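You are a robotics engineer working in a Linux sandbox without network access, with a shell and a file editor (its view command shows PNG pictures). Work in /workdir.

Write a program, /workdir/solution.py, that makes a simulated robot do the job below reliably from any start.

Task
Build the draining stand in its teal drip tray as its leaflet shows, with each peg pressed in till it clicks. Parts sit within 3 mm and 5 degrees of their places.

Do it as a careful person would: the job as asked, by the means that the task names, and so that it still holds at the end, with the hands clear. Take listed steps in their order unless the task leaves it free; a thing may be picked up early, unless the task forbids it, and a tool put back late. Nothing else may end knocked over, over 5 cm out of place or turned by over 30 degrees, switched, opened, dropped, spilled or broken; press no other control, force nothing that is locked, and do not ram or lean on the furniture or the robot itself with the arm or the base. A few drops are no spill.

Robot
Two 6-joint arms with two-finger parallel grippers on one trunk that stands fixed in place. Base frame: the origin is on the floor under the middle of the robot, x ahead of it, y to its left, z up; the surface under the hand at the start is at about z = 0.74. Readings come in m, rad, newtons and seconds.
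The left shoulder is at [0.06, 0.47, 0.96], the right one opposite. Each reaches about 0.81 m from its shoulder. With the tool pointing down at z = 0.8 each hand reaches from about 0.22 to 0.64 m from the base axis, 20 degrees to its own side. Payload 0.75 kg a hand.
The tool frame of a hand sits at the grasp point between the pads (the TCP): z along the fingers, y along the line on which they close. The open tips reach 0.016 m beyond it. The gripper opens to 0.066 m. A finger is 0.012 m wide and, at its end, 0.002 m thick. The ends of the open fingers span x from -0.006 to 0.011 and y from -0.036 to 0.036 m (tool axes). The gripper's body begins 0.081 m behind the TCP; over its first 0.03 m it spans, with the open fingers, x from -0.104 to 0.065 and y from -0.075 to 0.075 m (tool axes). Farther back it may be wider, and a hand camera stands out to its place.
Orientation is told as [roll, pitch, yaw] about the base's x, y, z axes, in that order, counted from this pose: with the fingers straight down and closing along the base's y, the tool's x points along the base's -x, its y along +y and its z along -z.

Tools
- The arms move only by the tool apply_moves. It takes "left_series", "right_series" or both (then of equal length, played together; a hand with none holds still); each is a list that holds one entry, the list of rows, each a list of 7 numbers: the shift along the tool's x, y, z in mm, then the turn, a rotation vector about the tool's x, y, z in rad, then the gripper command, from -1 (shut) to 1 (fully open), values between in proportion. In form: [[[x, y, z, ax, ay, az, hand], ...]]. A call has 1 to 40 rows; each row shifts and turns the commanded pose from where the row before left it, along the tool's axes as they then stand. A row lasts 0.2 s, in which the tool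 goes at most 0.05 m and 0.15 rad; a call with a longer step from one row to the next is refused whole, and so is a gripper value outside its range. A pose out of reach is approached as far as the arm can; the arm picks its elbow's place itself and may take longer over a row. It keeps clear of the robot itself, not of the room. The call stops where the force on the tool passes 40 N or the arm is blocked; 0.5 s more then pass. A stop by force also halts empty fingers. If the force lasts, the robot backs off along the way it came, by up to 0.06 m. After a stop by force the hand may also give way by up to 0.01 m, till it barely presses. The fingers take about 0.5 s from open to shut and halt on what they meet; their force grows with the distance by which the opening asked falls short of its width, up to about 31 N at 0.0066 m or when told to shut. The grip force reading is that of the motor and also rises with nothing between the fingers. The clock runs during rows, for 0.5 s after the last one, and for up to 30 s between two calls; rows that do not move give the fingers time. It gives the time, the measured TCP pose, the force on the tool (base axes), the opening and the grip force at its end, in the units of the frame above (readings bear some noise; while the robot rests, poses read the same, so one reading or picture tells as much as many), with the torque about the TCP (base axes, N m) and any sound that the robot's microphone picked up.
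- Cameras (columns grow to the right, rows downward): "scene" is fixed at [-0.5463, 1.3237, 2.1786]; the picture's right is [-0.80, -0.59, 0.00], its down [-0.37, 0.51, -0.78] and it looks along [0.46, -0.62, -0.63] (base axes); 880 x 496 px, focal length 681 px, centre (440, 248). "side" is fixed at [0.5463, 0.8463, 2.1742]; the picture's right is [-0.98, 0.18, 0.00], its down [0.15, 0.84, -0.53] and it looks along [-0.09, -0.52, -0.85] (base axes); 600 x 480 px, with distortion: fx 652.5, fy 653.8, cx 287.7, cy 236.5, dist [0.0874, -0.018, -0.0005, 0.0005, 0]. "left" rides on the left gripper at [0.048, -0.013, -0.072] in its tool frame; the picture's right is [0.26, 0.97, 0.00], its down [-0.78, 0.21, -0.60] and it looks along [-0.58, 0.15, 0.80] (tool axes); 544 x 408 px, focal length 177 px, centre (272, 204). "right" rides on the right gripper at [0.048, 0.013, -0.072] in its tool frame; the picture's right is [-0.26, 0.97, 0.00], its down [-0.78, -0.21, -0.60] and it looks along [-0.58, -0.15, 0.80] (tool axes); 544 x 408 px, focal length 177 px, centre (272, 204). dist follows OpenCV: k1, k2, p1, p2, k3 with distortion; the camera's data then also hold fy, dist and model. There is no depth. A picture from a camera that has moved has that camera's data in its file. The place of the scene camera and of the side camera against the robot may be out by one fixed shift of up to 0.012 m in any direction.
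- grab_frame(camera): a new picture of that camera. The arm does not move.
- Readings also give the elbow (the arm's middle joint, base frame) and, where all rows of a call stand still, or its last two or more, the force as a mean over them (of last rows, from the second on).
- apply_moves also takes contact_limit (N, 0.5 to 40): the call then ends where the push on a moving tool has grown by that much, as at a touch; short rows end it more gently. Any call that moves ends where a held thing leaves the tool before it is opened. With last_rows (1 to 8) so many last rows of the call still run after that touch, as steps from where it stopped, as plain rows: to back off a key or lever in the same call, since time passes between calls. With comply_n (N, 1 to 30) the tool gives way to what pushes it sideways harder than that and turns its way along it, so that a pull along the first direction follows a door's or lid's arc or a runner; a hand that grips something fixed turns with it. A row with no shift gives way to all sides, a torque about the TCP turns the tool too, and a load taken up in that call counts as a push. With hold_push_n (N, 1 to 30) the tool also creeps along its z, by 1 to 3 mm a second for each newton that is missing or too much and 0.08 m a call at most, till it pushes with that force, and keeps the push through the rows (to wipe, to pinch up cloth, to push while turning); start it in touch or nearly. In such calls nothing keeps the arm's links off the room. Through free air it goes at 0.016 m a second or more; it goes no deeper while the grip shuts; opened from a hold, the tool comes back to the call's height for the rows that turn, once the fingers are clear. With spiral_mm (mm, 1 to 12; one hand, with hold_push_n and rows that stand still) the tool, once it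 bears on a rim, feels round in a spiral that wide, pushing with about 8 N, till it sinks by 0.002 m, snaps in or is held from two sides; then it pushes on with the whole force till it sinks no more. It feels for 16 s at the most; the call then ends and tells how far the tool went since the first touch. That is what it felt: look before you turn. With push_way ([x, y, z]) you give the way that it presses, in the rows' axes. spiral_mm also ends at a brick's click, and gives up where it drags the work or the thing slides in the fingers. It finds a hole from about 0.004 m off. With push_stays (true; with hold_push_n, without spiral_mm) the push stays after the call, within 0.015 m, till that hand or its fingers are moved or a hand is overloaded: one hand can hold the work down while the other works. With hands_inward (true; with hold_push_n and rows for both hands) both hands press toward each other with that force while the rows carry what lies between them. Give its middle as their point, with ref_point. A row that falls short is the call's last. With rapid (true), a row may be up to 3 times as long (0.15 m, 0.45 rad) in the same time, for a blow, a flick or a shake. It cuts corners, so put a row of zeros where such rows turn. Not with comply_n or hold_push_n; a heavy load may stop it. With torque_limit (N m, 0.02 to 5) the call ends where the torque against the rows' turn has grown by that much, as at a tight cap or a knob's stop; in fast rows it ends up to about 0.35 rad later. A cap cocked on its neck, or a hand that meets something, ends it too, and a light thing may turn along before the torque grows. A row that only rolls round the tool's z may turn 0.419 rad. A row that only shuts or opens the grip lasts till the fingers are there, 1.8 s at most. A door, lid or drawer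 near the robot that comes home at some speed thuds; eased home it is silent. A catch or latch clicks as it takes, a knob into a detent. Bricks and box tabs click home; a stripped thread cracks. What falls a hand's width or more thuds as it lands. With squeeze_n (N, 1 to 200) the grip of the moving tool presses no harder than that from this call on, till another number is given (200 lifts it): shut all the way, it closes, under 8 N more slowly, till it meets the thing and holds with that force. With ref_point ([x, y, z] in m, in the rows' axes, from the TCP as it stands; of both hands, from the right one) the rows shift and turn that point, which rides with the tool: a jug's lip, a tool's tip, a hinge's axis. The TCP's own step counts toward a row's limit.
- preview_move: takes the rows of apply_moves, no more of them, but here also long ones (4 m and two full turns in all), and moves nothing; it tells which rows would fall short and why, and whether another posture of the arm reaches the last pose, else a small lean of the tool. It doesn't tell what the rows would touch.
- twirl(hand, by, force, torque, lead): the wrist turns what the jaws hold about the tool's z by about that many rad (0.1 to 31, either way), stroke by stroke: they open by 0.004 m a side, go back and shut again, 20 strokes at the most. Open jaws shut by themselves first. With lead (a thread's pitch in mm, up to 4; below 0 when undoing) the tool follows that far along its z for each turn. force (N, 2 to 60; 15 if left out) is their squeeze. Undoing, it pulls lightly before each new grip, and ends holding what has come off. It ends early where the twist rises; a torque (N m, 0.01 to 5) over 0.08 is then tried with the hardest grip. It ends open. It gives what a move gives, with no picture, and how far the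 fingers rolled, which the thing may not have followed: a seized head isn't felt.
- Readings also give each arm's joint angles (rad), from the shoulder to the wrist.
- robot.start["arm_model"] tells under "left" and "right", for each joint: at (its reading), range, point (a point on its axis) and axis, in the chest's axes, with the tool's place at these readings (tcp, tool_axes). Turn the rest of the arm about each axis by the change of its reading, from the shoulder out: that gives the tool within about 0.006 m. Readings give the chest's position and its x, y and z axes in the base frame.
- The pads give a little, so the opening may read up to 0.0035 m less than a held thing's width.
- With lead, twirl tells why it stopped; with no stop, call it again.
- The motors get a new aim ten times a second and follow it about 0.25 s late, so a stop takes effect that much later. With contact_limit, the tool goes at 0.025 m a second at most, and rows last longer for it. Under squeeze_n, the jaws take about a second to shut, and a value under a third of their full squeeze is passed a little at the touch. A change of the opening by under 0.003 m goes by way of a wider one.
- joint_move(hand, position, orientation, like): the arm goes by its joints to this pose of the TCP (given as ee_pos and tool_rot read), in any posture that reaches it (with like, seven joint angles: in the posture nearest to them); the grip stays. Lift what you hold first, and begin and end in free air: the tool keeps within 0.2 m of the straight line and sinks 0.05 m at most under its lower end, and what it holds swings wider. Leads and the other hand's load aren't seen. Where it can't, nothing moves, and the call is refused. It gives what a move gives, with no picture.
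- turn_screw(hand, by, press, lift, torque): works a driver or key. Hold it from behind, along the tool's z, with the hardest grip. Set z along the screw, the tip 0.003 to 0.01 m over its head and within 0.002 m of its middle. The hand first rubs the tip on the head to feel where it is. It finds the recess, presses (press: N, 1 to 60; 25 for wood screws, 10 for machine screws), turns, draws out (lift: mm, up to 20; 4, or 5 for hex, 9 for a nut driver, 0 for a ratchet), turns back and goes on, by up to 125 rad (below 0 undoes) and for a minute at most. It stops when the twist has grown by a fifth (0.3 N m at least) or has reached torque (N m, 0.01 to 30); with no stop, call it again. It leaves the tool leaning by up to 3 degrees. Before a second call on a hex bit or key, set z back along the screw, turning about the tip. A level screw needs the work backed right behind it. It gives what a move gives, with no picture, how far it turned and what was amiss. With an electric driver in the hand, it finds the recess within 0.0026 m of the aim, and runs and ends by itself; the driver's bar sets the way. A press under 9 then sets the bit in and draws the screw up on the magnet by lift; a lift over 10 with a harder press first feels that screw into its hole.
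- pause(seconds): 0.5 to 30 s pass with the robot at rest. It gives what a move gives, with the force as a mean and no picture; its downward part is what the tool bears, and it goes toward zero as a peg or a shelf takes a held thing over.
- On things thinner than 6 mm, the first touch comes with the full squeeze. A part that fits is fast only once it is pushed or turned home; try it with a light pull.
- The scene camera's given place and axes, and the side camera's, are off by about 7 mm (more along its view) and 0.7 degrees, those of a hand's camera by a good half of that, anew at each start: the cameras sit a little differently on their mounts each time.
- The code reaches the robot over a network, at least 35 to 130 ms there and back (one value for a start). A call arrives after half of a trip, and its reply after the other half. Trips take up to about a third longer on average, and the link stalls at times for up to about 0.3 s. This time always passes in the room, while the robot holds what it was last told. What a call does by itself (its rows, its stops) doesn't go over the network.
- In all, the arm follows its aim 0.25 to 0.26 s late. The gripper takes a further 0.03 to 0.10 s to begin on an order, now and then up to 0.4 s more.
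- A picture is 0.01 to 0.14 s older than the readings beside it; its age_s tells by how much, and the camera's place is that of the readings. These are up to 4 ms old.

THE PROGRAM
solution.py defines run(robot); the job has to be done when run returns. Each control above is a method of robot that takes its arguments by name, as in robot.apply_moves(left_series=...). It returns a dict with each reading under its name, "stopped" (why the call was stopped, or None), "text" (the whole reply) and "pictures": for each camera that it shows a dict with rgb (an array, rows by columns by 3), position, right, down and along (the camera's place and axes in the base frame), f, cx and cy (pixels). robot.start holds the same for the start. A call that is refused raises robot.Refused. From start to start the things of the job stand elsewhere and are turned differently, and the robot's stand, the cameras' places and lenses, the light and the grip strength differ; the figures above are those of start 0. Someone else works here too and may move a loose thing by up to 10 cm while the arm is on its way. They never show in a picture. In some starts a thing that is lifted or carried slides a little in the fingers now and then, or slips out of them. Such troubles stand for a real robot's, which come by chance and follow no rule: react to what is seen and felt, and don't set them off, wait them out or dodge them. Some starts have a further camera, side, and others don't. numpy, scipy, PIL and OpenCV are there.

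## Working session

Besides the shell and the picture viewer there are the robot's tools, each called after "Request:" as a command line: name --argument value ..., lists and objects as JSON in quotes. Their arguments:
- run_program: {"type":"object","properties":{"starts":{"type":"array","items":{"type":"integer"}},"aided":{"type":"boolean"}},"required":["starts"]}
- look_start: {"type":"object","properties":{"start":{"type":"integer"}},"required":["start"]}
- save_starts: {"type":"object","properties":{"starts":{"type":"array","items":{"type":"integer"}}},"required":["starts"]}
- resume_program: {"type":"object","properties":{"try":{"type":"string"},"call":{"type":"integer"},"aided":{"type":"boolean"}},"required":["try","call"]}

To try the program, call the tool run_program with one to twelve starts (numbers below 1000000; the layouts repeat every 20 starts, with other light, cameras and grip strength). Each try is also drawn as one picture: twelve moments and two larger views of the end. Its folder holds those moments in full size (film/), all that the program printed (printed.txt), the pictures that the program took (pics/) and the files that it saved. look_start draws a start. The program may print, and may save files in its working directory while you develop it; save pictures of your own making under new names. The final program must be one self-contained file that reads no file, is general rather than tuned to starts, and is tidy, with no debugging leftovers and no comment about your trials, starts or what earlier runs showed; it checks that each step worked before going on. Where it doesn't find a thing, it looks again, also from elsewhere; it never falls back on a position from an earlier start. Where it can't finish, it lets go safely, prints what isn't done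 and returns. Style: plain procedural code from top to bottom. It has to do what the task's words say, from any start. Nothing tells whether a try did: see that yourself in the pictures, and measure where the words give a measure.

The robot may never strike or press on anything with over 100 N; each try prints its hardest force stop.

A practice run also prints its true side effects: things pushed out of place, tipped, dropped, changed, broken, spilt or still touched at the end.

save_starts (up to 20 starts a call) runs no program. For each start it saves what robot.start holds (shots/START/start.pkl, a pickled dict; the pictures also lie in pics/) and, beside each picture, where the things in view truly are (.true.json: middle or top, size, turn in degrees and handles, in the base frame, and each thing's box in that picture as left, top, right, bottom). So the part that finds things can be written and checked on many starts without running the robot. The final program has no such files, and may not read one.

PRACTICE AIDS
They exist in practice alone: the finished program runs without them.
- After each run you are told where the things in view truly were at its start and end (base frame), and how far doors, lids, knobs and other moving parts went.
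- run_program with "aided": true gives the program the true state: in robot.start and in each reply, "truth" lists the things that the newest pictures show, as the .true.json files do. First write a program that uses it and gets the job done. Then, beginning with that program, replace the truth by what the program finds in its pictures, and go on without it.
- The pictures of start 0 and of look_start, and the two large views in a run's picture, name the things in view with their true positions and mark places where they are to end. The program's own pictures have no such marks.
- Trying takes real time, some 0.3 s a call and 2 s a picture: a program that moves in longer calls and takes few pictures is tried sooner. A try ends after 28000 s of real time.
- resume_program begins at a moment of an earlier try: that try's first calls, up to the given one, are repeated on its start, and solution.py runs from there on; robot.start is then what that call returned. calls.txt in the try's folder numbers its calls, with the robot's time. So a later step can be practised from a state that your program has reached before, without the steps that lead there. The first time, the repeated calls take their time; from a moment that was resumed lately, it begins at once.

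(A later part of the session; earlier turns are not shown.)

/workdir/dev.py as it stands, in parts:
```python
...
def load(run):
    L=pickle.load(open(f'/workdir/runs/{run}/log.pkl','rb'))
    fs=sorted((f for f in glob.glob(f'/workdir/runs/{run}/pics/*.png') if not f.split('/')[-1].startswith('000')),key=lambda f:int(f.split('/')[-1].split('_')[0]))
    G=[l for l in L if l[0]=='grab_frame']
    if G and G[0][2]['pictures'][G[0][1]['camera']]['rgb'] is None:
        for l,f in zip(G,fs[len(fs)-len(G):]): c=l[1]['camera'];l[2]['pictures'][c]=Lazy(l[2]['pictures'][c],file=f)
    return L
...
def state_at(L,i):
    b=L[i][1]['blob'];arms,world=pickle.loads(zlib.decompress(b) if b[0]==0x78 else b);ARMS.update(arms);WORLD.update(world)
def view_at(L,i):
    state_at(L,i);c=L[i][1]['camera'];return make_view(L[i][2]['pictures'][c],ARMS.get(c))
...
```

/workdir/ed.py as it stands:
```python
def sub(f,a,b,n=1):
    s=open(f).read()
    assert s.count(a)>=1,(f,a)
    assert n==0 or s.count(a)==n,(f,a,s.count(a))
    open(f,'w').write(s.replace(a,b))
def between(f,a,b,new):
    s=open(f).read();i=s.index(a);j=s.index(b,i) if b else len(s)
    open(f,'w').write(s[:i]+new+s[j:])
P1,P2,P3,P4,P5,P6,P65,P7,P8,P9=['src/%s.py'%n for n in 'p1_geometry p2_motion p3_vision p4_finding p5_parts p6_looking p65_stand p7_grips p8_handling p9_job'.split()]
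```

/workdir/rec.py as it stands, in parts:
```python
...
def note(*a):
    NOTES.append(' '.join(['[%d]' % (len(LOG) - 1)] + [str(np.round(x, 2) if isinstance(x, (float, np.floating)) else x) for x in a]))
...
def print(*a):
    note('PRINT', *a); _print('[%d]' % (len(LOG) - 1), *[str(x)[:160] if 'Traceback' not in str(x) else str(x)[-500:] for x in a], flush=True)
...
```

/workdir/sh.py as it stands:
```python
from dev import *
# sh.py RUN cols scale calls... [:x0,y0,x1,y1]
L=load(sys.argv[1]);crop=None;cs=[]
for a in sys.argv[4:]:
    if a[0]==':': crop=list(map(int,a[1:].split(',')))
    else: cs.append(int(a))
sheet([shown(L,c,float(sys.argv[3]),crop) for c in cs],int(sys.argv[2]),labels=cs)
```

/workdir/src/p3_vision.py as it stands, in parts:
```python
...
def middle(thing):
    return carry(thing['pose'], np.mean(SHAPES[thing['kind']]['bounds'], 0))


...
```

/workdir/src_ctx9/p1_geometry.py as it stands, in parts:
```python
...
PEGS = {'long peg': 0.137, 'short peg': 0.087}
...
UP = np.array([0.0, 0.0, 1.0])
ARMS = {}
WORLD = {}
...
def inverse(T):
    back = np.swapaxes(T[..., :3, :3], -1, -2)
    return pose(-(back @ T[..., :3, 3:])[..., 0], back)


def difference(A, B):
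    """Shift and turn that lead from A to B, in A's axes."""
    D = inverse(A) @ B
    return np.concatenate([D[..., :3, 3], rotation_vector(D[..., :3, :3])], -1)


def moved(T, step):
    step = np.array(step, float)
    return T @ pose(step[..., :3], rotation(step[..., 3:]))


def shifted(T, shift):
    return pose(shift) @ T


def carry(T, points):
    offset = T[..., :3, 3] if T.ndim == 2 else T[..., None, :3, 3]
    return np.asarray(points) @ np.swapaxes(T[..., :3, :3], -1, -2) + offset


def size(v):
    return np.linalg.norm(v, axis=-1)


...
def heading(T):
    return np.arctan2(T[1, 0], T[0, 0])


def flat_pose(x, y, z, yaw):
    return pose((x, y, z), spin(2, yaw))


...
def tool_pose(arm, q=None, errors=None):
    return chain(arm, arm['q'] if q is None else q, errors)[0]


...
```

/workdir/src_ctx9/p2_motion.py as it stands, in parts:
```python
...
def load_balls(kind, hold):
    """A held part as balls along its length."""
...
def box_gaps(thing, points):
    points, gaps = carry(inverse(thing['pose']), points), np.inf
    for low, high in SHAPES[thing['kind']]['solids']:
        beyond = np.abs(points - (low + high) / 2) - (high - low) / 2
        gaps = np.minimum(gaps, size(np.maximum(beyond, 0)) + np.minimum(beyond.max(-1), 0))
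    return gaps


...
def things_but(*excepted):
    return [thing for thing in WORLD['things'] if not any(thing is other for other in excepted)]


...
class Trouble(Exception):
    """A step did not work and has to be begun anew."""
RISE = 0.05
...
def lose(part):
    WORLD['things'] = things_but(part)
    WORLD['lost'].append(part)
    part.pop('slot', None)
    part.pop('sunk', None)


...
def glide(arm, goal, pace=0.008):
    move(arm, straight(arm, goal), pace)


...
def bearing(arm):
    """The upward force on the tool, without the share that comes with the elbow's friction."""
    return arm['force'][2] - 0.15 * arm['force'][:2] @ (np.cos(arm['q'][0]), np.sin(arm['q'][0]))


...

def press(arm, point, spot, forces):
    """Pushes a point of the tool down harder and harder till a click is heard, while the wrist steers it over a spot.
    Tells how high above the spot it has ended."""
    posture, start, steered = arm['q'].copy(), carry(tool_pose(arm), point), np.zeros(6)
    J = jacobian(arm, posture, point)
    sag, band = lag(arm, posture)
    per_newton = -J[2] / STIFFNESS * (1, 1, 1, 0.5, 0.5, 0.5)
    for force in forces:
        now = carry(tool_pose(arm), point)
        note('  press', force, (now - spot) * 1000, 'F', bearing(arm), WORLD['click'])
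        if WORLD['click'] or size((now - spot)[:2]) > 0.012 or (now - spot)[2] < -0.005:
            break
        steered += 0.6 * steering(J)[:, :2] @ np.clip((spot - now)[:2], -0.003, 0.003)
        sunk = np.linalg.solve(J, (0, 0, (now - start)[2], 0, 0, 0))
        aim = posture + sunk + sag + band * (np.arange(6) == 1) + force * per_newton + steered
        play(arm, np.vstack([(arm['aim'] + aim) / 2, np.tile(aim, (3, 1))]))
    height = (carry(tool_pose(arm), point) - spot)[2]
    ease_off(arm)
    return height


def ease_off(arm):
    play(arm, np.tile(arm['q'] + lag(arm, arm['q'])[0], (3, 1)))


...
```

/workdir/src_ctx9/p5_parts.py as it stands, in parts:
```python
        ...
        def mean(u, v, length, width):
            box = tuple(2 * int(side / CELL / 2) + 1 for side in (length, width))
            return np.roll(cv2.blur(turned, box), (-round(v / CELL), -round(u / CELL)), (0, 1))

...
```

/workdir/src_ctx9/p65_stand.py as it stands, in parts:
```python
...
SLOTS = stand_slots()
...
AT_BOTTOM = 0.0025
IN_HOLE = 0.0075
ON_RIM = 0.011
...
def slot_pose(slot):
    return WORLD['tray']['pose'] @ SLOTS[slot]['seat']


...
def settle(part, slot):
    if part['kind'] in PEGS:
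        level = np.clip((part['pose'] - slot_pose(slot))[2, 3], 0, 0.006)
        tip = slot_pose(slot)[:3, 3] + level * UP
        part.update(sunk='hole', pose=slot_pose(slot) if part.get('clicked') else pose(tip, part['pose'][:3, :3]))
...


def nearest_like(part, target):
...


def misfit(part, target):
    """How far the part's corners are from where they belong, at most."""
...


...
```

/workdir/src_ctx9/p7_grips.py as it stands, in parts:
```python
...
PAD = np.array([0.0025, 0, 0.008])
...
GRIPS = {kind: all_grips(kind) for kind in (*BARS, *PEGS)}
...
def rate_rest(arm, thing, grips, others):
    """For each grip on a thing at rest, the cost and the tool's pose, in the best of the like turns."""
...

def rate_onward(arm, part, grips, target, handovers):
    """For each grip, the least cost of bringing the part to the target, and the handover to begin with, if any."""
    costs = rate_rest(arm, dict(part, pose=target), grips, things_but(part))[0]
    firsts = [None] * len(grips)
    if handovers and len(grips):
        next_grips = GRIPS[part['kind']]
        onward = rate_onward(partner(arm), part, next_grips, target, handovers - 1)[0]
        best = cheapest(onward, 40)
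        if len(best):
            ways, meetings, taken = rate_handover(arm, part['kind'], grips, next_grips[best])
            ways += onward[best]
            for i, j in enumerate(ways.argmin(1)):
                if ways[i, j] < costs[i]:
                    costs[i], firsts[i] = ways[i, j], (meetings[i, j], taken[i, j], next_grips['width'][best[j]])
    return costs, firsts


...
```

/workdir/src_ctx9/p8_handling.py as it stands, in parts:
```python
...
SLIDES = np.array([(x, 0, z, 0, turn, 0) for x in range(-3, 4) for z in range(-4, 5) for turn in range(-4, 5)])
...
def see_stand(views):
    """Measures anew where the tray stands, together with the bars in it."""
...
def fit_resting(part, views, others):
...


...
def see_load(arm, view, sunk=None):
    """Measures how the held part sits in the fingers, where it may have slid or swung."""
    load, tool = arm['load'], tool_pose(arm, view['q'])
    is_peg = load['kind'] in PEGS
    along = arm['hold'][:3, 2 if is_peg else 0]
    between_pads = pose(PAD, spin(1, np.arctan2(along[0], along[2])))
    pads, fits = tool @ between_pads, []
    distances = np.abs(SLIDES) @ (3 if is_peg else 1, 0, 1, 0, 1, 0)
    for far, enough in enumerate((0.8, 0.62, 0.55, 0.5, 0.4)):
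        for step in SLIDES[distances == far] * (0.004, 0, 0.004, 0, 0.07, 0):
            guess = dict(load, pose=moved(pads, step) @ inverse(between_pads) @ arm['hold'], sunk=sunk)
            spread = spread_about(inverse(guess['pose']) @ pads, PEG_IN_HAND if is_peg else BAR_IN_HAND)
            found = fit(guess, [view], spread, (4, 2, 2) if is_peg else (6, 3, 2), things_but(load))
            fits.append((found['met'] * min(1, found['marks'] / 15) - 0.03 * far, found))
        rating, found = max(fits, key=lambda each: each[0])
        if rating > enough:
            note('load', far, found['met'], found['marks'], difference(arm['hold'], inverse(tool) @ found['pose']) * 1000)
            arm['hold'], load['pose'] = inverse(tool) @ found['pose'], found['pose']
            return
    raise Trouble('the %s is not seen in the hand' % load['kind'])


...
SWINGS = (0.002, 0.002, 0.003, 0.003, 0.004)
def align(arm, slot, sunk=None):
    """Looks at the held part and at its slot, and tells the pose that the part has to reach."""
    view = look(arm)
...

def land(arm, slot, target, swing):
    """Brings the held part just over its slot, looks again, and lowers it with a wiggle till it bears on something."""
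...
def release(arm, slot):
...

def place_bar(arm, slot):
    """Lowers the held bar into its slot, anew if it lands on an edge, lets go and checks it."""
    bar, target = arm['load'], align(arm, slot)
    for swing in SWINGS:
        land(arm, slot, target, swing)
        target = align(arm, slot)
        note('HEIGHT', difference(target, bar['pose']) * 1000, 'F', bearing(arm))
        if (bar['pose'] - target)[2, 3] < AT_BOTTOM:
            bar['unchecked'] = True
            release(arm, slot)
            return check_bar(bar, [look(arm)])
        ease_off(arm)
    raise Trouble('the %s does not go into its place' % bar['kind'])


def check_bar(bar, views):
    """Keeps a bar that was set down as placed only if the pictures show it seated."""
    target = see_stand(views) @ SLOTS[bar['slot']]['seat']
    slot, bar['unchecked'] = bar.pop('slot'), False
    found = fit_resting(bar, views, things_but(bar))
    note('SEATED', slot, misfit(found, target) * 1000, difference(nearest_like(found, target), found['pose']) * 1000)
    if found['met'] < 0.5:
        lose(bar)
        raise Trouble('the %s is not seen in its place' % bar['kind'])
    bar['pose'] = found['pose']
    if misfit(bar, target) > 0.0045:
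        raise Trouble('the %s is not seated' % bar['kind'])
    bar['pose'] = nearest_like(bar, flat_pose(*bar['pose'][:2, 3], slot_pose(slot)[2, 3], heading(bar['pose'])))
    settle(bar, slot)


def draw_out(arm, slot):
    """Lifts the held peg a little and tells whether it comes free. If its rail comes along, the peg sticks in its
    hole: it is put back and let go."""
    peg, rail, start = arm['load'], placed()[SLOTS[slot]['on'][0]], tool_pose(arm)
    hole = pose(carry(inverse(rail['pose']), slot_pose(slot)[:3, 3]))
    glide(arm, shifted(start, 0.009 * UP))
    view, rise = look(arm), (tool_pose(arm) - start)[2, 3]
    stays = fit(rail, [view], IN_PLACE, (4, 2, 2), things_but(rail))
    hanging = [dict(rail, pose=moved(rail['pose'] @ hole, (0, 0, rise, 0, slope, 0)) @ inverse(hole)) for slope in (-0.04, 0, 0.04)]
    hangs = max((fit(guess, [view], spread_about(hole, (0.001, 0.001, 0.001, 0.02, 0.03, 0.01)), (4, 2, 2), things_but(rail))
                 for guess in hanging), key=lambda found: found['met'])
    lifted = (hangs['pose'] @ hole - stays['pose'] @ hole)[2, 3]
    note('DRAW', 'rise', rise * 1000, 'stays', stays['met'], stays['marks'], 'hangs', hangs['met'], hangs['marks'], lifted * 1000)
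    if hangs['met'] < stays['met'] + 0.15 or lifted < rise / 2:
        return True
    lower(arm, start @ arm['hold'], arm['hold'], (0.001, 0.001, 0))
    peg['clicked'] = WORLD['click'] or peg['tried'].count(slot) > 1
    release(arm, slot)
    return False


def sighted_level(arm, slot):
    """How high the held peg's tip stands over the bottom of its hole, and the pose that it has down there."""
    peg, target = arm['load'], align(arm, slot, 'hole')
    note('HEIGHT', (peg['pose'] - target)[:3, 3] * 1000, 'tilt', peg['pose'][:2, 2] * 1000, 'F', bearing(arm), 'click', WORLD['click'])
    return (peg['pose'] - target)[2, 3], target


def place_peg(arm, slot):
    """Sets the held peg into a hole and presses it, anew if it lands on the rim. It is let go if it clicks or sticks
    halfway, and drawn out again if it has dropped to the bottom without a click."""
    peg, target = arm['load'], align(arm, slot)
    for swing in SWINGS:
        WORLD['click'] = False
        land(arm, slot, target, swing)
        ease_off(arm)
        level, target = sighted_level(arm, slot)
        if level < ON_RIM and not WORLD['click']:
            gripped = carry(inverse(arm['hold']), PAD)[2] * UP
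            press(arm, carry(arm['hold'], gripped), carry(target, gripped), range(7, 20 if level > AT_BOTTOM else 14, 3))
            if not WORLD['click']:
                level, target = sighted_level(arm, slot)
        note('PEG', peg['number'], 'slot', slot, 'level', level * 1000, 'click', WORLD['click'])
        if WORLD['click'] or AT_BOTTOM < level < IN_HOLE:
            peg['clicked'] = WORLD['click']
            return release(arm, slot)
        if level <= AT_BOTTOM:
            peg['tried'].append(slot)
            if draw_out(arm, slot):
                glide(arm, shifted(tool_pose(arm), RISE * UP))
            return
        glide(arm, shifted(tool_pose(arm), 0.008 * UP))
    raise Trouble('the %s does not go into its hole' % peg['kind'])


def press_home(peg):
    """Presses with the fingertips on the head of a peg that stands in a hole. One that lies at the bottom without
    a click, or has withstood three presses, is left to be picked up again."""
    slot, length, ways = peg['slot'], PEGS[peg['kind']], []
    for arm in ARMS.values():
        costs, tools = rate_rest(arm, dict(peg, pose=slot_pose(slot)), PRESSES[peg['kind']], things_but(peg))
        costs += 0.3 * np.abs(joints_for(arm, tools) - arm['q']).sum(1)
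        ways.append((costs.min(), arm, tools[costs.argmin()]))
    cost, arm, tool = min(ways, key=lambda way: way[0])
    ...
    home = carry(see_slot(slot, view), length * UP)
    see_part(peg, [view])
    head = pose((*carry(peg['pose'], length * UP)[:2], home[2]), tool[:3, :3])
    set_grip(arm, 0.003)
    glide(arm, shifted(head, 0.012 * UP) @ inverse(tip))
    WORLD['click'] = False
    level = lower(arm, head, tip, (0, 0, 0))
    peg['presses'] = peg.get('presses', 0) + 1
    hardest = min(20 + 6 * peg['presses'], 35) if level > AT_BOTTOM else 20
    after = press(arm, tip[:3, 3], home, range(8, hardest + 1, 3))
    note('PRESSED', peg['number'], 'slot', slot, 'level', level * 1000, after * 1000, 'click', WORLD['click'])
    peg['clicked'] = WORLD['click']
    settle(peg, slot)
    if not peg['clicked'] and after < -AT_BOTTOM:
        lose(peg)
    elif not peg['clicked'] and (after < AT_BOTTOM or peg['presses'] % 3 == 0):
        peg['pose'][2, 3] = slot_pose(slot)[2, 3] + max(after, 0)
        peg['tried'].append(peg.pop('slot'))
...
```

```bash
cd /workdir; python3 - <<'E'
from ed import *
# blocked places
sub(P7,'''def rate_onward(arm, part, grips, target, handovers):
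    """For each grip, the least cost of bringing the part to the target, and the handover to begin with, if any."""
    costs = rate_rest(arm, dict(part, pose=target), grips, things_but(part))[0]
''','''def blocked(part, target):
    """Whether some loose part lies where this one is to be set down."""
    line = np.vstack([load_balls(part['kind'], shifted(target, rise * UP))[:, :3] for rise in (0, 0.025)])
    return any(box_gaps(other, line).min() < 0.011 for other in things_but(part) if other['kind'] in GRIPS and 'slot' not in other)


def rate_onward(arm, part, grips, target, handovers):
    """For each grip, the least cost of bringing the part to the target, and the handover to begin with, if any."""
    costs = rate_rest(arm, dict(part, pose=target), grips, things_but(part))[0] + (np.inf if blocked(part, target) else 0)
''')
between(P8,'def place_bar(','def draw_out(','''def place_bar(arm, slot):
    """Lowers the held bar into its slot, anew if it seems to have landed on an edge, and lets go."""
    bar, target = arm['load'], align(arm, slot)
    for tries, swing in enumerate(SWINGS):
        land(arm, slot, target, swing)
        target = align(arm, slot)
        note('HEIGHT', difference(target, bar['pose']) * 1000, 'F', bearing(arm))
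        if (bar['pose'] - target)[2, 3] < AT_BOTTOM + 0.001 * tries:
            bar['unchecked'] = True
            return release(arm, slot)
        ease_off(arm)
    raise Trouble('the %s does not go into its place' % bar['kind'])


def check_bar(bar, views):
    """Keeps a bar that was set down as placed only if the pictures show it seated."""
    target = nearest_like(bar, see_stand(views) @ SLOTS[bar['slot']]['seat'])
    slot, bar['unchecked'] = bar.pop('slot'), False
    found = max((fit_resting(dict(bar, pose=T), views, things_but(bar)) for T in (target, bar['pose'])), key=merit)
    note('SEATED', slot, misfit(found, target) * 1000, difference(target, found['pose']) * 1000, found['met'], found['marks'])
    if found['met'] < 0.5:
        lose(bar)
        raise Trouble('the %s is not seen in its place' % bar['kind'])
    bar['pose'] = found['pose']
    if misfit(bar, target) > 0.0045:
        raise Trouble('the %s is not seated' % bar['kind'])
    bar['pose'] = flat_pose(*bar['pose'][:2, 3], slot_pose(slot)[2, 3], heading(bar['pose']))
    settle(bar, slot)


''')
between(P8,'def sighted_level(','def press_home(','''def sighted_level(arm, slot):
    """How high the held peg's tip stands over the bottom of its hole, endless if it is beside the hole,
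    and the pose that it has down there."""
    target = align(arm, slot, 'hole')
    off = (arm['load']['pose'] - target)[:3, 3]
    note('HEIGHT', off * 1000, 'tilt', arm['load']['pose'][:2, 2] * 1000, 'F', bearing(arm), 'click', WORLD['click'])
    return off[2] if size(off[:2]) < 0.011 and off[2] > -0.007 else np.inf, target


def place_peg(arm, slot):
    """Sets the held peg into a hole and presses it, anew if it lands on the rim. It is let go if it clicks or sticks
    halfway, and drawn out again if it has dropped to the bottom without a click."""
    peg, target = arm['load'], align(arm, slot)
    for swing in SWINGS:
        WORLD['click'] = False
        land(arm, slot, target, swing)
        ease_off(arm)
        level, target = sighted_level(arm, slot)
        if level < ON_RIM and not WORLD['click']:
            gripped = carry(inverse(arm['hold']), PAD)[2] * UP
            felt = press(arm, carry(arm['hold'], gripped), carry(target, gripped), 19 if level > AT_BOTTOM else 13)
            if not WORLD['click']:
                level, target = sighted_level(arm, slot)
                level = max(level, felt)
        note('PEG', peg['number'], 'slot', slot, 'level', level * 1000, 'click', WORLD['click'])
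        if WORLD['click'] or AT_BOTTOM < level < IN_HOLE:
            peg['clicked'] = WORLD['click']
            return release(arm, slot)
        if level <= AT_BOTTOM:
            peg['tried'].append(slot)
            if draw_out(arm, slot):
                glide(arm, shifted(tool_pose(arm), RISE * UP))
            return
        glide(arm, shifted(tool_pose(arm), max(0.02 + (target - peg['pose'])[2, 3], 0.008) * UP))
    raise Trouble('the %s does not go into its hole' % peg['kind'])


''')
sub(P8,"after = press(arm, tip[:3, 3], home, range(8, hardest + 1, 3))","after = press(arm, tip[:3, 3], home, hardest)")
sub(P8,"hardest = min(20 + 6 * peg['presses'], 35) if level > AT_BOTTOM else 20","hardest = min(19 + 6 * peg['presses'], 34) if level > AT_BOTTOM else 19")
sub(P2,'''def press(arm, point, spot, forces):
    """Pushes a point of the tool down harder and harder till a click is heard, while the wrist steers it over a spot.
    Tells how high above the spot it has ended."""''','''def press(arm, point, spot, hardest):
    """Pushes a point of the tool down harder and harder till a click is heard, while the wrist steers it over a spot.
    What does not give way is pushed only lightly. Tells how high above the spot the point has ended."""''')
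sub(P2,'''    for force in forces:
        now = carry(tool_pose(arm), point)
        note('  press', force, (now - spot) * 1000, 'F', bearing(arm), WORLD['click'])
        if WORLD['click'] or size((now - spot)[:2]) > 0.012 or (now - spot)[2] < -0.005:
            break
''','''    for force in range(7, hardest + 1, 3):
        now = carry(tool_pose(arm), point)
        note('  press', force, (now - spot) * 1000, 'F', bearing(arm), WORLD['click'])
        height = (now - spot)[2]
        if WORLD['click'] or size((now - spot)[:2]) > 0.012 or height < -0.005 or force > 13 and height > IN_HOLE:
            break
''')
sub(P8,'''    distances = np.abs(SLIDES) @ (3 if is_peg else 1, 0, 1, 0, 1, 0)
    for far, enough in enumerate((0.8, 0.62, 0.55, 0.5, 0.4)):
        for step in SLIDES[distances == far] * (0.004, 0, 0.004, 0, 0.07, 0):
            guess = dict(load, pose=moved(pads, step) @ inverse(between_pads) @ arm['hold'], sunk=sunk)
''','''    distances = np.abs(SLIDES) @ ((3, 0, 0.24, 0, 1, 0) if is_peg else (1, 0, 1, 0, 1, 0))
    for far, enough in enumerate((0.8, 0.62, 0.55, 0.5, 0.4)):
        for step in SLIDES[distances // 1 == far]:
            slid = moved(pads, step * (0.004, 0, 0.004, 0, 0.07, 0))
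            guess = dict(load, pose=slid @ inverse(between_pads) @ arm['hold'], sunk=sunk)
''')
sub(P8,"min(1, found['marks'] / 15) - 0.03 * far, found))","min(1, found['marks'] / 15) - 0.03 * max(far, np.abs(step).sum()), found))")
E
cat t35.py; cat t48.py; cat rec.py
```

```text
from dev import *
# t35.py RUN a b : model against truth at each picture with a load
L=load(sys.argv[1]);a,b=int(sys.argv[2]),int(sys.argv[3])
N={}
for l in open(f'runs/{sys.argv[1]}/notes.txt'):
    if l[0]=='[': N.setdefault(int(l[1:l.index(']')]),[]).append(l[l.index(']')+2:].strip())
for i in range(a,min(b,len(L)-1)):
    n,k,r=L[i]
    if n!='grab_frame' or 'truth' not in r: continue
    state_at(L,i+1);arm=ARMS.get(k['camera'])
    if not arm or not arm['load']: continue
    ld=arm['load'];T=[t for t in r['truth'] if ld['kind'] in t['name']]
    if not T: continue
    t=min(T,key=lambda t:size(t['centre']-middle(ld)))
    tr=[t for t in r['truth'] if 'tray' in t['name']]
    g=(middle(WORLD['tray'])-tr[0]['centre'])*1000*(1,1,0) if tr else 0
    home=0.7705+PEGS[ld['kind']]/2 if ld['kind'] in PEGS else 0
    ln=[x for x in N.get(i,[]) if x.startswith('load')];hn=[x for x in N.get(i,[]) if x.startswith('HEIGHT')];sn=[x for x in N.get(i,[]) if x.startswith('stand')]
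    print(i,arm['hand'][0],ld['kind'][:5],'lean %3.0f'%np.degrees(np.arcsin(arm['hold'][0,2])),'err',np.round((middle(ld)-t['centre'])*1000-g,1),'tilt %.0f/%d'%(np.degrees(np.arccos(ld['pose'][2,2])),t['tilt']),'trueH %.1f'%((t['centre'][2]-home)*1000),'|',ln[0][5:16] if ln else '','|',sn[0].split('[')[1].split()[2] if sn else '',hn[0][7:24] if hn else '')
# replay see_load chains for bars; compare z extents with truth
from dev import *
import dev
def note(*a): pass
dev.note=note
def episodes():
    E=[]
    for run in sorted(glob.glob('runs/042_*')):
        run=run.split('/')[1];L=load(run)
        N={}
        for l in open(f'runs/{run}/notes.txt'):
            if l[0]=='[': N.setdefault(int(l[1:l.index(']')]),[]).append(l[l.index(']')+2:].strip())
        cur={}
        for i in range(80,min(345,len(L)-2)):
            if any(x.startswith('closed') for x in N.get(i,[])):
                state_at(L,i+1);h=[k for k in L[i][1] if 'series' in k][0][:-7];a=ARMS[h]
                if a['load'] and a['load']['kind'] in BARS: cur[h]=dict(run=run,L=L,hold=a['hold'],w=a['width'],kind=a['load']['kind'],pics=[]);E.append(cur[h])
                else: cur.pop(h,None)
            if L[i][0]=='grab_frame' and any(x.startswith('load') for x in N.get(i,[])) and L[i][1]['camera'] in cur:
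                cur[L[i][1]['camera']]['pics'].append((i,any(x.startswith('HEIGHT') for x in N.get(i,[]))))
    return E
def run_all(variants):
    R={k:[] for k in variants}
    for e in episodes():
        L=e['L'];holds={k:e['hold'] for k in variants}
        for i,touched in e['pics']:
            v=view_at(L,i);arm=v['arm']
            if not arm['load'] or arm['load']['kind']!=e['kind']: break
            T=[t for t in L[i][2].get('truth',[]) if e['kind'] in t['name']]
            if not T: continue
            t=min(T,key=lambda t:size(t['centre']-middle(arm['load'])))
            if size(t['centre']-middle(arm['load']))>0.02: continue
            for k,f in variants.items():
                arm['hold']=holds[k];arm['load']['pose']=tool_pose(arm,v['q'])@arm['hold']
                try: f(arm,v,touched)
                except Trouble: print('fail',k,e['run'],i)
                holds[k]=arm['hold'];z=corners(arm['load'])[:,2]
                R[k].append(((np.ptp(z)-np.ptp(t['foot_top_z']))*1000,(z.mean()-np.mean(t['foot_top_z']))*1000,e['w']>0.021,touched,int(e['run'][-2:]),i))
    for k,r in R.items():
        r=np.array(r);s=r[:,2]==1;t=r[:,3]==1
        f=lambda m:'ext rms %.1f max %.1f  z rms %.1f max %.1f'%(np.sqrt((r[m,0]**2).mean()),np.abs(r[m,0]).max(),np.sqrt((r[m,1]**2).mean()),np.abs(r[m,1]).max())
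        print('%-12s'%k,'free',f(~s&~t),'| touched',f(t),'| side',f(s))
    return R
def make(loose,depth,reaches=(4,2,2),tight=None,bonus=0.06):
    sh=with_bounds(bar_shape(**dict(BARS['bearer'],depth=depth)))
    def see(arm,view,touched):
        SHAPES['bearer']=sh
        load, tool = arm['load'], tool_pose(arm, view['q'])
        along = arm['hold'][:3, 0]
        between_pads = pose(PAD, spin(1, np.arctan2(along[0], along[2])))
        pads, fits = tool @ between_pads, []
        distances = np.abs(SLIDES) @ (1, 0, 1, 0, 1, 0)
        for far, enough in enumerate((0.8, 0.62, 0.55, 0.5, 0.4)):
            for step in SLIDES[distances == far] * (0.004, 0, 0.004, 0, 0.07, 0):
                guess = dict(load, pose=moved(pads, step) @ inverse(between_pads) @ arm['hold'])
                for sp,b in [(loose,0)]+([(tight,bonus)] if tight and far==0 and not touched else []):
                    found = fit(guess, [view], spread_about(inverse(guess['pose']) @ pads, sp), reaches, things_but(load))
                    fits.append((found['met'] * min(1, found['marks'] / 15) - 0.03 * far+b, found))
            rating, found = max(fits, key=lambda each: each[0])
            if rating > enough:
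                arm['hold'], load['pose'] = inverse(tool) @ found['pose'], found['pose']
                return
        raise Trouble('x')
    return see
if __name__=='__main__':
    A=(0.002, 0.0007, 0.002, 0.005, 0.03, 0.005);B=(0.002, 0.0007, 0.002, 0.015, 0.03, 0.008)
    R=run_all({'none':lambda a,v,t:None,'old':make(A,0.008),'depth':make(A,0.0087),'yaw':make(B,0.0087,(6,3,2)),
      'spike':make(B,0.0087,(6,3,2),(0.0005,0.0007,0.001,0.015,0.003,0.008),0.08)})
    pickle.dump(R,open('v/R48.pkl','wb'))


# ---- development only
import pickle, time, traceback, base64, sys, zlib
np.set_printoptions(linewidth=220, suppress=True, precision=1)
LOG, NOTES = [], []
CAP, MAXSET = 2400, 12
class Capped(Exception): pass
def note(*a):
    NOTES.append(' '.join(['[%d]' % (len(LOG) - 1)] + [str(np.round(x, 2) if isinstance(x, (float, np.floating)) else x) for x in a]))
_print = print
def print(*a):
    note('PRINT', *a); _print('[%d]' % (len(LOG) - 1), *[str(x)[:160] if 'Traceback' not in str(x) else str(x)[-500:] for x in a], flush=True)
def blob():
    return zlib.compress(pickle.dumps((ARMS, {k: v for k, v in WORLD.items() if k not in ('robot', 'views')})), 1)
def slim(o):
    return dict(o, pictures={k: dict(p, rgb=None) for k, p in o.get('pictures', {}).items()})
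class Rec:
    def __init__(s, robot):
        s.r = robot; LOG.append(('start', {}, robot.start)); s.start = robot.start; s.Refused = robot.Refused
    def __getattr__(s, n):
        f = getattr(s.r, n)
        def g(**k):
            if LOG[-1][2].get('time_s', 0) - s.start['time_s'] > CAP or sum('Setback' in x for x in NOTES) > MAXSET: raise Capped()
            b = blob()
            o = f(**k)
            LOG.append((n, dict(k, blob=b), slim(o)))
            if n == 'apply_moves':
                x = [l for l in o['text'].split('\n') if not l.startswith(('left_', 'right_', 'chest', 'time_s')) and 'joints allow' not in l and 'truth' not in l[:8]]
                if x: (note if x == ['heard: snap'] else print)('REPLY', x)
            return o
        return g
def restore(robot):
    arms, world = pickle.loads(zlib.decompress(base64.b64decode(STATE)))
    ARMS.update(arms); WORLD.update(world, robot=robot)
    for a in ARMS.values(): take_reading(a, robot.start)
_run = run
def run(robot):
    t0, w0 = time.process_time(), time.time()
    try: _run(Rec(robot))
    except Capped: print('CAPPED', unfinished())
    except Exception: print(traceback.format_exc())
    finally:
        LOG.append(('end', dict(blob=blob()), {}))
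        pickle.dump(LOG, open('log.pkl', 'wb'))
        open('notes.txt', 'w').write('\n'.join(NOTES) + '\n')
        print('sim %.0f' % max(l[2].get('time_s', 0) for l in LOG), 'cpu %.0f wall %.0f calls %d pictures %d' % (time.process_time() - t0, time.time() - w0, len(LOG), sum(l[0] == 'grab_frame' for l in LOG)))
```

```bash
cd /workdir; cat > t56.py <<'E'
from dev import *
import dev,os
dev.note=note=lambda *a:None
dev.__dict__['note']=note
tot=0;D=[];S=[]
for run in sorted(os.listdir('runs')):
    if not run.startswith(tuple(sys.argv[1:])): continue
    L=load(run);N={}
    for l in open(f'runs/{run}/notes.txt'):
        if l[0]=='[': N.setdefault(int(l[1:l.index(']')]),[]).append(l[l.index(']')+2:].strip())
    for i in range(80,len(L)-2):
        if L[i][0]!='grab_frame' or not any(x.startswith('load') for x in N.get(i,[])): continue
        state_at(L,i+1);h=L[i][1]['camera']
        if not ARMS[h]['load']: continue
        old=ARMS[h]['hold'].copy();oldp=ARMS[h]['load']['pose'].copy()
        v=view_at(L,i);arm=ARMS[h]
        if not arm['load'] or arm['load']['kind'] not in PEGS: continue
        sunk='hole' if any(x.startswith('HEIGHT') for x in N[i]) else None
        before=arm['hold'].copy()
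        try: see_load(arm,v,sunk)
        except Trouble: print(run,i,'FAIL');continue
        tot+=1
        ax=lambda T:carry(inverse(T),PAD)[2]*1000
        d=ax(arm['hold'])-ax(old);sw=np.degrees(np.arccos(np.clip(arm['hold'][:3,2]@old[:3,2],-1,1)))
        T=[t for t in L[i][2].get('truth',[]) if arm['load']['kind'] in t['name']]
        e=''
        if T:
            t=min(T,key=lambda t:size(t['centre']-middle(arm['load'])))
            a,b=(middle(dict(arm['load'],pose=oldp))-t['centre'])[2]*1000,(middle(arm['load'])-t['centre'])[2]*1000
            if abs(a)<20: D.append((a,b)); e='true err old %.1f new %.1f'%(a,b)
        if abs(d)>1.5 or sw>2: print(run,i,sunk,'grip at before %.1f old %.1f new %.1f swing %.1f'%(ax(before),ax(old),ax(arm['hold']),sw),e,[x[:16] for x in N[i] if x.startswith('load')],flush=True)
print(tot, np.sqrt((np.array(D)**2).mean(0)) if D else '')
E
(python3 t56.py 042 > o1.txt &) ; python3 t56.py 043 > o2.txt; sleep 20; cat o1.txt o2.txt
```

```text
042_start41 471 None grip at before 75.0 old 75.4 new 78.3 swing 1.6 true err old -0.4 new -3.4 ['load 1 0.84 38 [']
042_start41 507 hole grip at before 63.9 old 63.8 new 68.0 swing 1.6 true err old -0.4 new -4.6 ['load 0 0.88 27 [']
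042_start41 544 None grip at before 60.8 old 60.8 new 57.9 swing 1.4 true err old -1.6 new 1.3 ['load 0 0.8 37 [ ']
042_start42 339 None grip at before 110.9 old 110.9 new 114.1 swing 1.1 true err old -0.2 new -3.3 ['load 0 0.89 55 [']
042_start42 348 hole grip at before 114.0 old 113.2 new 110.6 swing 0.4 true err old -2.6 new -0.0 ['load 0 0.91 40 [']
042_start42 368 None grip at before 112.0 old 112.1 new 115.1 swing 1.0 true err old 0.4 new -2.5 ['load 0 0.85 60 [']
042_start44 483 hole grip at before 62.4 old 62.2 new 58.0 swing 0.1 true err old 0.8 new 5.0 ['load 0 0.97 20 [']
042_start46 321 None grip at before 100.6 old 100.8 new 104.6 swing 1.1 true err old -0.7 new -4.4 ['load 0 0.92 51 [']
042_start46 482 None grip at before 64.8 old 67.4 new 65.0 swing 1.1 true err old -2.8 new -0.4 ['load 1 0.79 34 [']
042_start46 589 hole grip at before 63.3 old 63.1 new 71.9 swing 3.5 true err old -1.8 new -10.3 ['load 1 0.84 20 [']
042_start49 401 None grip at before 61.8 old 61.7 new 65.6 swing 1.7 true err old -0.1 new -3.9 ['load 0 0.89 38 [']
042_start49 569 None grip at before 62.2 old 61.9 new 59.6 swing 0.8 true err old 0.3 new 2.6 ['load 0 0.81 37 [']
042_start49 619 None grip at before 63.3 old 62.2 new 59.0 swing 1.4 true err old -0.6 new 2.6 ['load 0 0.86 44 [']
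042_start49 652 None grip at before 61.6 old 61.6 new 57.9 swing 1.7 true err old -0.7 new 2.9 ['load 1 0.79 43 [']
042_start50 497 hole grip at before 62.6 old 62.5 new 67.3 swing 1.8 true err old 0.3 new -4.5 ['load 0 0.9 20 [-']
042_start50 520 None grip at before 63.6 old 62.9 new 67.0 swing 2.0 true err old 0.3 new -3.8 ['load 0 0.81 37 [']
042_start50 571 hole grip at before 64.0 old 63.8 new 64.3 swing 6.2 true err old -0.7 new -1.2 ['load 1 0.77 20 [']
042_start52 321 None grip at before 99.5 old 99.4 new 103.6 swing 0.7 true err old 0.2 new -3.9 ['load 0 0.87 52 [']
042_start52 352 None grip at before 110.4 old 110.3 new 113.4 swing 1.0 true err old -0.4 new -3.4 ['load 0 0.95 55 [']
042_start52 442 None grip at before 61.6 old 61.5 new 64.1 swing 1.4 true err old 0.2 new -2.4 ['load 0 0.95 40 [']
042_start52 472 None grip at before 62.7 old 62.0 new 66.7 swing 2.5 true err old 0.8 new -3.8 ['load 0 0.85 39 [']
042_start52 674 hole grip at before 62.6 old 62.8 new 68.1 swing 0.3 true err old -0.0 new -5.3 ['load 0 0.99 26 [']
042_start53 476 hole grip at before 64.3 old 64.4 new 60.4 swing 0.6 true err old -0.4 new 3.6 ['load 0 0.96 25 [']
042_start53 498 None grip at before 62.1 old 62.1 new 59.8 swing 1.1 true err old -0.8 new 1.6 ['load 0 0.83 42 [']
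042_start53 606 hole grip at before 63.3 old 62.3 new 59.7 swing 0.5 true err old -0.7 new 1.9 ['load 0 0.81 27 [']
042_start55 263 None grip at before 99.4 old 99.7 new 97.1 swing 0.8 true err old -0.5 new 2.2 ['load 0 0.82 51 [']
042_start55 350 None grip at before 64.0 old 64.0 new 71.4 swing 4.0 true err old -1.4 new -8.6 ['load 0 0.91 35 [']
042_start55 388 hole grip at before 63.1 old 63.1 new 66.8 swing 0.2 true err old 0.4 new -3.3 ['load 0 0.88 17 [']
042_start55 409 hole grip at before 63.0 old 62.7 new 71.0 swing 0.4 true err old 0.2 new -8.1 ['load 0 0.89 18 [']
042_start58 330 None grip at before 101.6 old 101.6 new 104.1 swing 0.7 true err old 0.4 new -2.1 ['load 0 0.84 49 [']
042_start59 400 None grip at before 111.9 old 110.3 new 119.7 swing 2.9 true err old 0.3 new -8.8 ['load 0 0.81 60 [']
042_start59 430 None grip at before 62.1 old 61.7 new 65.0 swing 1.9 true err old -0.2 new -3.6 ['load 0 0.88 42 [']
042_start59 455 None grip at before 62.2 old 62.4 new 66.1 swing 2.1 true err old -0.7 new -4.3 ['load 0 0.82 39 [']
042_start59 496 None grip at before 62.2 old 62.3 new 65.8 swing 2.0 true err old -0.4 new -3.9 ['load 0 0.92 39 [']
042_start59 789 None grip at before 61.4 old 61.4 new 57.6 swing 1.7 true err old 0.1 new 3.9 ['load 0 0.82 40 [']
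573 [0.85 1.36]
043_start60 338 hole grip at before 102.0 old 97.2 new 101.7 swing 0.0  ['load 1 0.81 42 [']
043_start60 358 None grip at before 64.3 old 64.1 new 59.0 swing 2.8  ['load 1 0.75 42 [']
043_start60 457 hole grip at before 63.7 old 63.7 new 67.6 swing 0.2  ['load 0 0.89 18 [']
043_start60 575 None grip at before 63.5 old 63.5 new 67.5 swing 1.9  ['load 1 0.8 40 [-']
043_start63 293 None grip at before 113.7 old 114.3 new 118.3 swing 1.0  ['load 0 0.88 61 [']
043_start63 306 hole grip at before 114.3 old 114.2 new 117.8 swing 0.2  ['load 0 0.91 47 [']
043_start63 316 None grip at before 113.9 old 113.5 new 117.8 swing 0.9  ['load 0 0.97 61 [']
043_start63 476 hole grip at before 63.5 old 63.3 new 68.4 swing 0.7  ['load 0 0.91 23 [']
043_start63 507 hole grip at before 63.1 old 63.1 new 61.8 swing 3.5  ['load 0 0.82 33 [']
043_start63 559 hole grip at before 64.4 old 64.1 new 64.9 swing 3.7  ['load 1 0.82 32 [']
043_start63 591 hole grip at before 62.9 old 62.0 new 59.1 swing 3.7  ['load 1 0.72 32 [']
043_start67 697 hole grip at before 60.5 old 61.2 new 56.6 swing 0.4  ['load 0 0.99 22 [']
043_start67 702 hole grip at before 61.2 old 61.1 new 56.1 swing 0.0  ['load 0 0.95 24 [']
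043_start67 769 None grip at before 63.0 old 63.0 new 60.5 swing 0.6  ['load 0 0.92 37 [']
043_start67 808 hole grip at before 57.0 old 53.7 new 59.8 swing 0.8  ['load 1 0.95 17 [']
043_start67 811 None grip at before 53.7 old 54.4 new 56.9 swing 1.1  ['load 0 0.81 31 [']
043_start67 867 None grip at before 63.5 old 63.1 new 59.6 swing 1.4  ['load 0 0.82 38 [']
043_start67 901 None grip at before 62.5 old 62.9 new 65.7 swing 1.3  ['load 0 0.81 36 [']
043_start67 909 hole grip at before 63.3 old 63.9 new 65.5 swing 0.2  ['load 0 0.88 25 [']
043_start67 940 hole grip at before 61.4 old 61.4 new 66.1 swing 0.8  ['load 0 1.0 20 [ ']
043_start68 327 None grip at before 98.5 old 103.1 new 98.7 swing 0.6  ['load 1 0.8 44 [ ']
043_start68 562 hole grip at before 63.1 old 61.7 new 67.0 swing 0.1  ['load 0 0.83 24 [']
043_start68 629 None grip at before 62.5 old 61.6 new 67.1 swing 2.0  ['load 1 0.77 43 [']
043_start68 634 None grip at before 61.6 old 61.8 new 62.3 swing 2.2  ['load 1 0.7 38 [ ']
043_start68 643 hole grip at before 61.8 old 62.5 new 64.0 swing 1.4  ['load 1 0.8 21 [ ']
043_start68 665 None grip at before 63.6 old 63.5 new 54.1 swing 3.3  ['load 1 0.7 37 [ ']
043_start68 667 None grip at before 63.5 old 60.4 new 63.5 swing 1.0  ['load 1 0.66 35 [']
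043_start68 675 hole grip at before 60.4 old 60.1 new 55.2 swing 0.9  ['load 1 0.8 23 [ ']
043_start68 680 None grip at before 54.9 old 55.7 new 62.3 swing 0.7  ['load 2 0.6 38 [ ']
043_start68 682 None grip at before 55.7 old 61.8 new 55.7 swing 7.9  ['load 2 0.65 32 [']
043_start69 465 hole grip at before 99.4 old 99.7 new 94.2 swing 0.5  ['load 1 0.76 44 [']
043_start69 508 None grip at before 99.4 old 101.1 new 108.0 swing 2.2  ['load 1 0.67 58 [']
043_start69 523 hole grip at before 101.5 old 98.7 new 99.0 swing 2.1  ['load 1 0.68 41 [']
043_start69 532 hole grip at before 98.6 old 98.2 new 97.6 swing 3.3  ['load 1 0.74 44 [']
043_start69 561 hole grip at before 98.0 old 98.0 new 97.3 swing 6.0  ['load 1 0.65 41 [']
043_start69 576 hole grip at before 97.7 old 100.4 new 97.9 swing 0.5  ['load 1 0.78 45 [']
043_start69 779 hole grip at before 63.8 old 64.2 new 64.4 swing 3.2  ['load 0 0.89 27 [']
043_start69 859 None grip at before 62.6 old 62.4 new 59.4 swing 1.5  ['load 0 0.8 43 [ ']
043_start69 863 None grip at before 58.5 old 58.7 new 62.8 swing 2.1  ['load 2 0.64 41 [']
043_start69 868 hole grip at before 58.7 old 62.5 new 50.8 swing 1.4  ['load 1 0.69 26 [']
043_start69 875 hole grip at before 62.5 old 63.8 new 53.6 swing 0.3  ['load 4 0.49 25 [']
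043_start69 883 None grip at before 60.9 old 59.9 new 73.3 swing 2.8  ['load 1 0.62 40 [']
043_start69 894 hole grip at before 59.9 old 57.8 new 47.8 swing 6.9  ['load 2 0.64 33 [']
043_start70 318 None grip at before 101.5 old 101.0 new 98.7 swing 0.8  ['load 0 0.81 58 [']
043_start70 352 None grip at before 62.8 old 62.7 new 60.4 swing 1.2  ['load 0 0.86 42 [']
043_start70 372 None grip at before 62.5 old 65.2 new 62.6 swing 1.2  ['load 1 0.82 39 [']
043_start70 374 None grip at before 65.2 old 65.0 new 62.6 swing 1.2  ['load 0 0.86 37 [']
043_start70 381 hole grip at before 65.0 old 64.9 new 62.3 swing 0.4  ['load 0 0.87 23 [']
043_start70 432 None grip at before 62.9 old 62.9 new 65.3 swing 1.1  ['load 0 0.81 42 [']
043_start71 393 None grip at before 63.6 old 63.6 new 66.1 swing 1.0  ['load 0 0.88 33 [']
043_start71 602 None grip at before 62.6 old 62.5 new 59.7 swing 1.1  ['load 0 0.81 36 [']
043_start74 327 hole grip at before 112.6 old 112.4 new 107.2 swing 0.1  ['load 0 0.88 40 [']
043_start74 332 hole grip at before 112.4 old 112.2 new 115.3 swing 0.3  ['load 0 0.82 39 [']
043_start74 346 hole grip at before 113.0 old 112.6 new 115.3 swing 0.2  ['load 0 0.85 40 [']
043_start74 534 hole grip at before 63.8 old 67.5 new 64.2 swing 1.8  ['load 1 0.76 25 [']
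043_start74 544 None grip at before 68.6 old 67.6 new 64.3 swing 1.5  ['load 0 0.83 36 [']
043_start74 546 None grip at before 67.6 old 67.9 new 64.3 swing 1.7  ['load 0 0.88 35 [']
043_start74 554 hole grip at before 67.9 old 67.1 new 64.2 swing 1.3  ['load 0 0.89 22 [']
043_start74 606 None grip at before 64.6 old 64.9 new 60.5 swing 1.9  ['load 1 0.71 38 [']
043_start74 643 hole grip at before 63.4 old 63.6 new 58.3 swing 0.1  ['load 1 0.71 17 [']
043_start77 295 None grip at before 101.1 old 101.1 new 103.5 swing 0.7  ['load 0 0.88 49 [']
043_start77 457 None grip at before 61.8 old 61.4 new 65.2 swing 1.9  ['load 0 1.0 35 [-']
043_start77 459 None grip at before 61.4 old 62.1 new 65.2 swing 1.5  ['load 1 0.94 35 [']
043_start77 570 None grip at before 61.9 old 62.0 new 66.2 swing 2.1  ['load 0 0.91 34 [']
043_start77 577 hole grip at before 62.0 old 62.0 new 66.3 swing 0.3  ['load 0 0.82 18 [']
043_start77 610 None grip at before 59.3 old 59.4 new 62.5 swing 1.4  ['load 0 0.83 33 [']
043_start77 639 None grip at before 65.0 old 65.1 new 62.1 swing 1.2  ['load 0 0.84 39 [']
043_start77 651 None grip at before 61.7 old 57.9 new 74.1 swing 3.7  ['load 1 0.75 31 [']
043_start78 448 hole grip at before 75.4 old 75.0 new 79.0 swing 0.3  ['load 0 0.91 23 [']
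043_start78 604 hole grip at before 77.0 old 77.4 new 74.0 swing 0.1  ['load 0 0.83 23 [']
555 
```

```bash
cd /workdir; python3 - <<'E'
from ed import *
sub(P8,'''    distances = np.abs(SLIDES) @ ((3, 0, 0.24, 0, 1, 0) if is_peg else (1, 0, 1, 0, 1, 0))
    for far, enough in enumerate((0.8, 0.62, 0.55, 0.5, 0.4)):
        for step in SLIDES[distances // 1 == far]:
            slid = moved(pads, step * (0.004, 0, 0.004, 0, 0.07, 0))
            guess = dict(load, pose=slid @ inverse(between_pads) @ arm['hold'], sunk=sunk)
''','''    distances = np.abs(SLIDES) @ (3 if is_peg else 1, 0, 1, 0, 1, 0)
    for far, enough in enumerate((0.8, 0.62, 0.55, 0.5, 0.4)):
        for step in SLIDES[distances == far] * (0.004, 0, 0.004, 0, 0.07, 0):
            guess = dict(load, pose=moved(pads, step) @ inverse(between_pads) @ arm['hold'], sunk=sunk)
''')
sub(P8,"0.03 * max(far, np.abs(step).sum()), found))","0.03 * far, found))")
E
python3 t56.py 042 | tail -12; awk -F'[][]' '$2>=625 && $2<=700' runs/043_start68/notes.txt | cut -c1-150
```

```text
042_start41 471 None grip at before 75.0 old 75.4 new 78.3 swing 1.6 true err old -0.4 new -3.4 ['load 1 0.84 38 [']
042_start41 544 None grip at before 60.8 old 60.8 new 57.9 swing 1.4 true err old -1.6 new 1.3 ['load 0 0.8 37 [ ']
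042_start42 341 None grip at before 110.9 old 114.0 new 110.7 swing 0.8 true err old -3.0 new 0.2 ['load 1 0.89 55 [']
042_start46 482 None grip at before 64.8 old 67.4 new 65.0 swing 1.1 true err old -2.8 new -0.4 ['load 1 0.79 34 [']
042_start46 589 hole grip at before 63.3 old 63.1 new 62.7 swing 4.3 true err old -1.8 new -1.1 ['load 1 0.84 20 [']
042_start49 569 None grip at before 62.2 old 61.9 new 59.6 swing 0.8 true err old 0.3 new 2.6 ['load 0 0.81 37 [']
042_start49 652 None grip at before 61.6 old 61.6 new 57.9 swing 1.7 true err old -0.7 new 2.9 ['load 1 0.79 43 [']
042_start50 571 hole grip at before 64.0 old 63.8 new 64.3 swing 6.2 true err old -0.7 new -1.2 ['load 1 0.77 20 [']
042_start52 472 None grip at before 62.7 old 62.0 new 66.7 swing 2.5 true err old 0.8 new -3.8 ['load 0 0.85 39 [']
042_start55 286 None grip at before 99.6 old 101.9 new 99.7 swing 0.7 true err old -3.3 new -1.1 ['load 1 0.96 51 [']
042_start59 789 None grip at before 61.4 old 61.4 new 57.6 swing 1.7 true err old 0.1 new 3.9 ['load 0 0.82 40 [']
573 [0.85 0.88]
[626] part 0.83 117 0.88 [ 0.1  0.3  0.4  0.1 -0.1  0. ]
[626] miss [-0.3 -0.1  0.6  2.1  0.3  0.3]
[627] closed 11.7 of 13.0
[629] load 1 0.77 43 [0.2 0.4 0.9 8.8 4.8 0. ]
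[629] BRING 12 right cost 0.06 direct
[632] load 1 0.64 38 [-0.  -0.7 -0.  -9.8  4.  -0.1]
[632] stand 0.63 265 [ 0.4 -0.  -0.5  4.3  0.1 -2.9]
[632] supports [0.6 0.4 0.1]
[634] load 1 0.7 38 [ -0.2  -1.1  -0.2 -17.6   4.1  -0.1]
[634] stand 0.56 205 [ 0.1 -0.2 -0.7  2.7  0.1  0.1]
[634] supports [0.4 0.3 0.3]
[643] load 1 0.8 21 [  -1.7   -7.1   -0.2 -114.3   28.5   -0.7]
[643] stand 0.64 168 [-0.1  0.1 -0.7  3.9  1.6 -2.2]
[643] supports [0.5 0.3 0.2]
[643] HEIGHT [-7.5 -3.7  4.7] tilt [123.   47.8] F -2.12 click False
[643]   press 7 [ 0.3 -0.3  4.2] F -2.12 False
[644]   press 10 [-1.  -0.6  3.8] F 5.3 False
[645]   press 13 [-1.1 -0.7  3.3] F 7.08 False
[646]   press 16 [-1.3 -0.7  2.2] F 9.13 False
[647] REPLY ['heard: snap']
[647]   press 19 [-1.9 -1.2 -1.9] F 12.21 True
[648] PEG 6 slot 12 level 4.68 click True
[651] PLAN short peg 7 right cost 0.13 handovers 0
[655] part 0.91 38 0.91 [-0.2 -0.3  0.6 -0.5 -0.4 -0. ]
[657] part 0.81 80 0.85 [-0.7 -0.2  0.2  0.7 -0.1  0. ]
[659] part 0.84 114 0.87 [ 0.6  0.1 -0.8  1.1  0.   0. ]
[659] miss [ 1.6  0.9 -1.9  1.   6.  -2.4]
[660] closed 11.8 of 13.0
[662] load 1 0.79 34 [  2.5   0.4   1.2   4.9 -37.9   0. ]
[662] BRING 11 right cost 0.04 direct
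[665] load 1 0.7 37 [ 0.1 -0.2  0.1 -2.9 -1.8 -0. ]
[665] stand 0.61 380 [ 0.6 -0.4  0.1  2.5 -1.5 -5.2]
[665] supports [-0.2 -0.1  0.3]
[667] load 1 0.66 35 [-1.8  0.4  3.1 -7.5 26.9  0.4]
[667] stand 0.61 312 [ 0.1 -0.4  0.2  2.2 -1.2 -1.2]
[667] supports [ 0.1 -0.4  0.5]
[675] load 1 0.8 23 [ -5.9  -2.7   0.5 -27.6 102.4   0.8]
[675] stand 0.57 294 [ 0.4  0.5 -0.5  3.9 -0.6  6.3]
[675] supports [-0.5 -0.4  0.4]
[675] HEIGHT [-5.9 -3.5 11.8] tilt [115.5  50.3] F -1.77 click False
[675] PEG 7 slot 11 level 11.85 click False
[678] load 1 0.72 40 [-1.7 -0.5  5.2 -8.  31.5  0.3]
[678] stand 0.56 295 [ 0.2  0.2 -0.7  2.3 -0.1 -1.9]
[678] supports [ 1.  -0.2  0.1]
[680] load 2 0.6 38 [  3.4   1.3  -0.6  18.6 -62.9  -0.3]
[680] stand 0.61 295 [ 0.2 -0.3 -0.7  3.2 -0.6 -1.9]
[680] supports [ 1.3 -0.2  0.1]
[682] load 2 0.65 32 [  2.6   0.8  -5.9  12.2 -49.   -0.4]
[682] stand 0.5 303 [-0.3 -0.2 -0.2  6.  -0.4  1.8]
[682] supports [ 1.2 -0.8  0. ]
[688] load 1 0.82 23 [ -7.9  -2.9  -0.7 -37.5 130.1   1.3]
[688] stand 0.63 259 [-0.1  0.5 -0.7  1.3 -0.9  0.4]
[688] supports [ 0.6 -0.   0.4]
[688] HEIGHT [-5.7 -3.7  7.2] tilt [84.4 30.1] F -2.17 click False
[688]   press 7 [-0.3 -1.6  7.2] F -2.17 False
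[689]   press 10 [-0.4 -2.   7. ] F 6.59 False
[690]   press 13 [-0.5 -1.6  6.1] F 10.09 False
[691]   press 16 [-0.2 -1.5  5.4] F 12.66 False
[692] REPLY ['heard: snap']
[692]   press 19 [-0.8 -1.4  1.7] F 10.98 True
[693] PEG 7 slot 11 level 7.23 click True
```

```bash
cd /workdir; python3 sh.py 043_start68 3 1.2 634 643 665 675 680 682;
```

```text
(no output)
```

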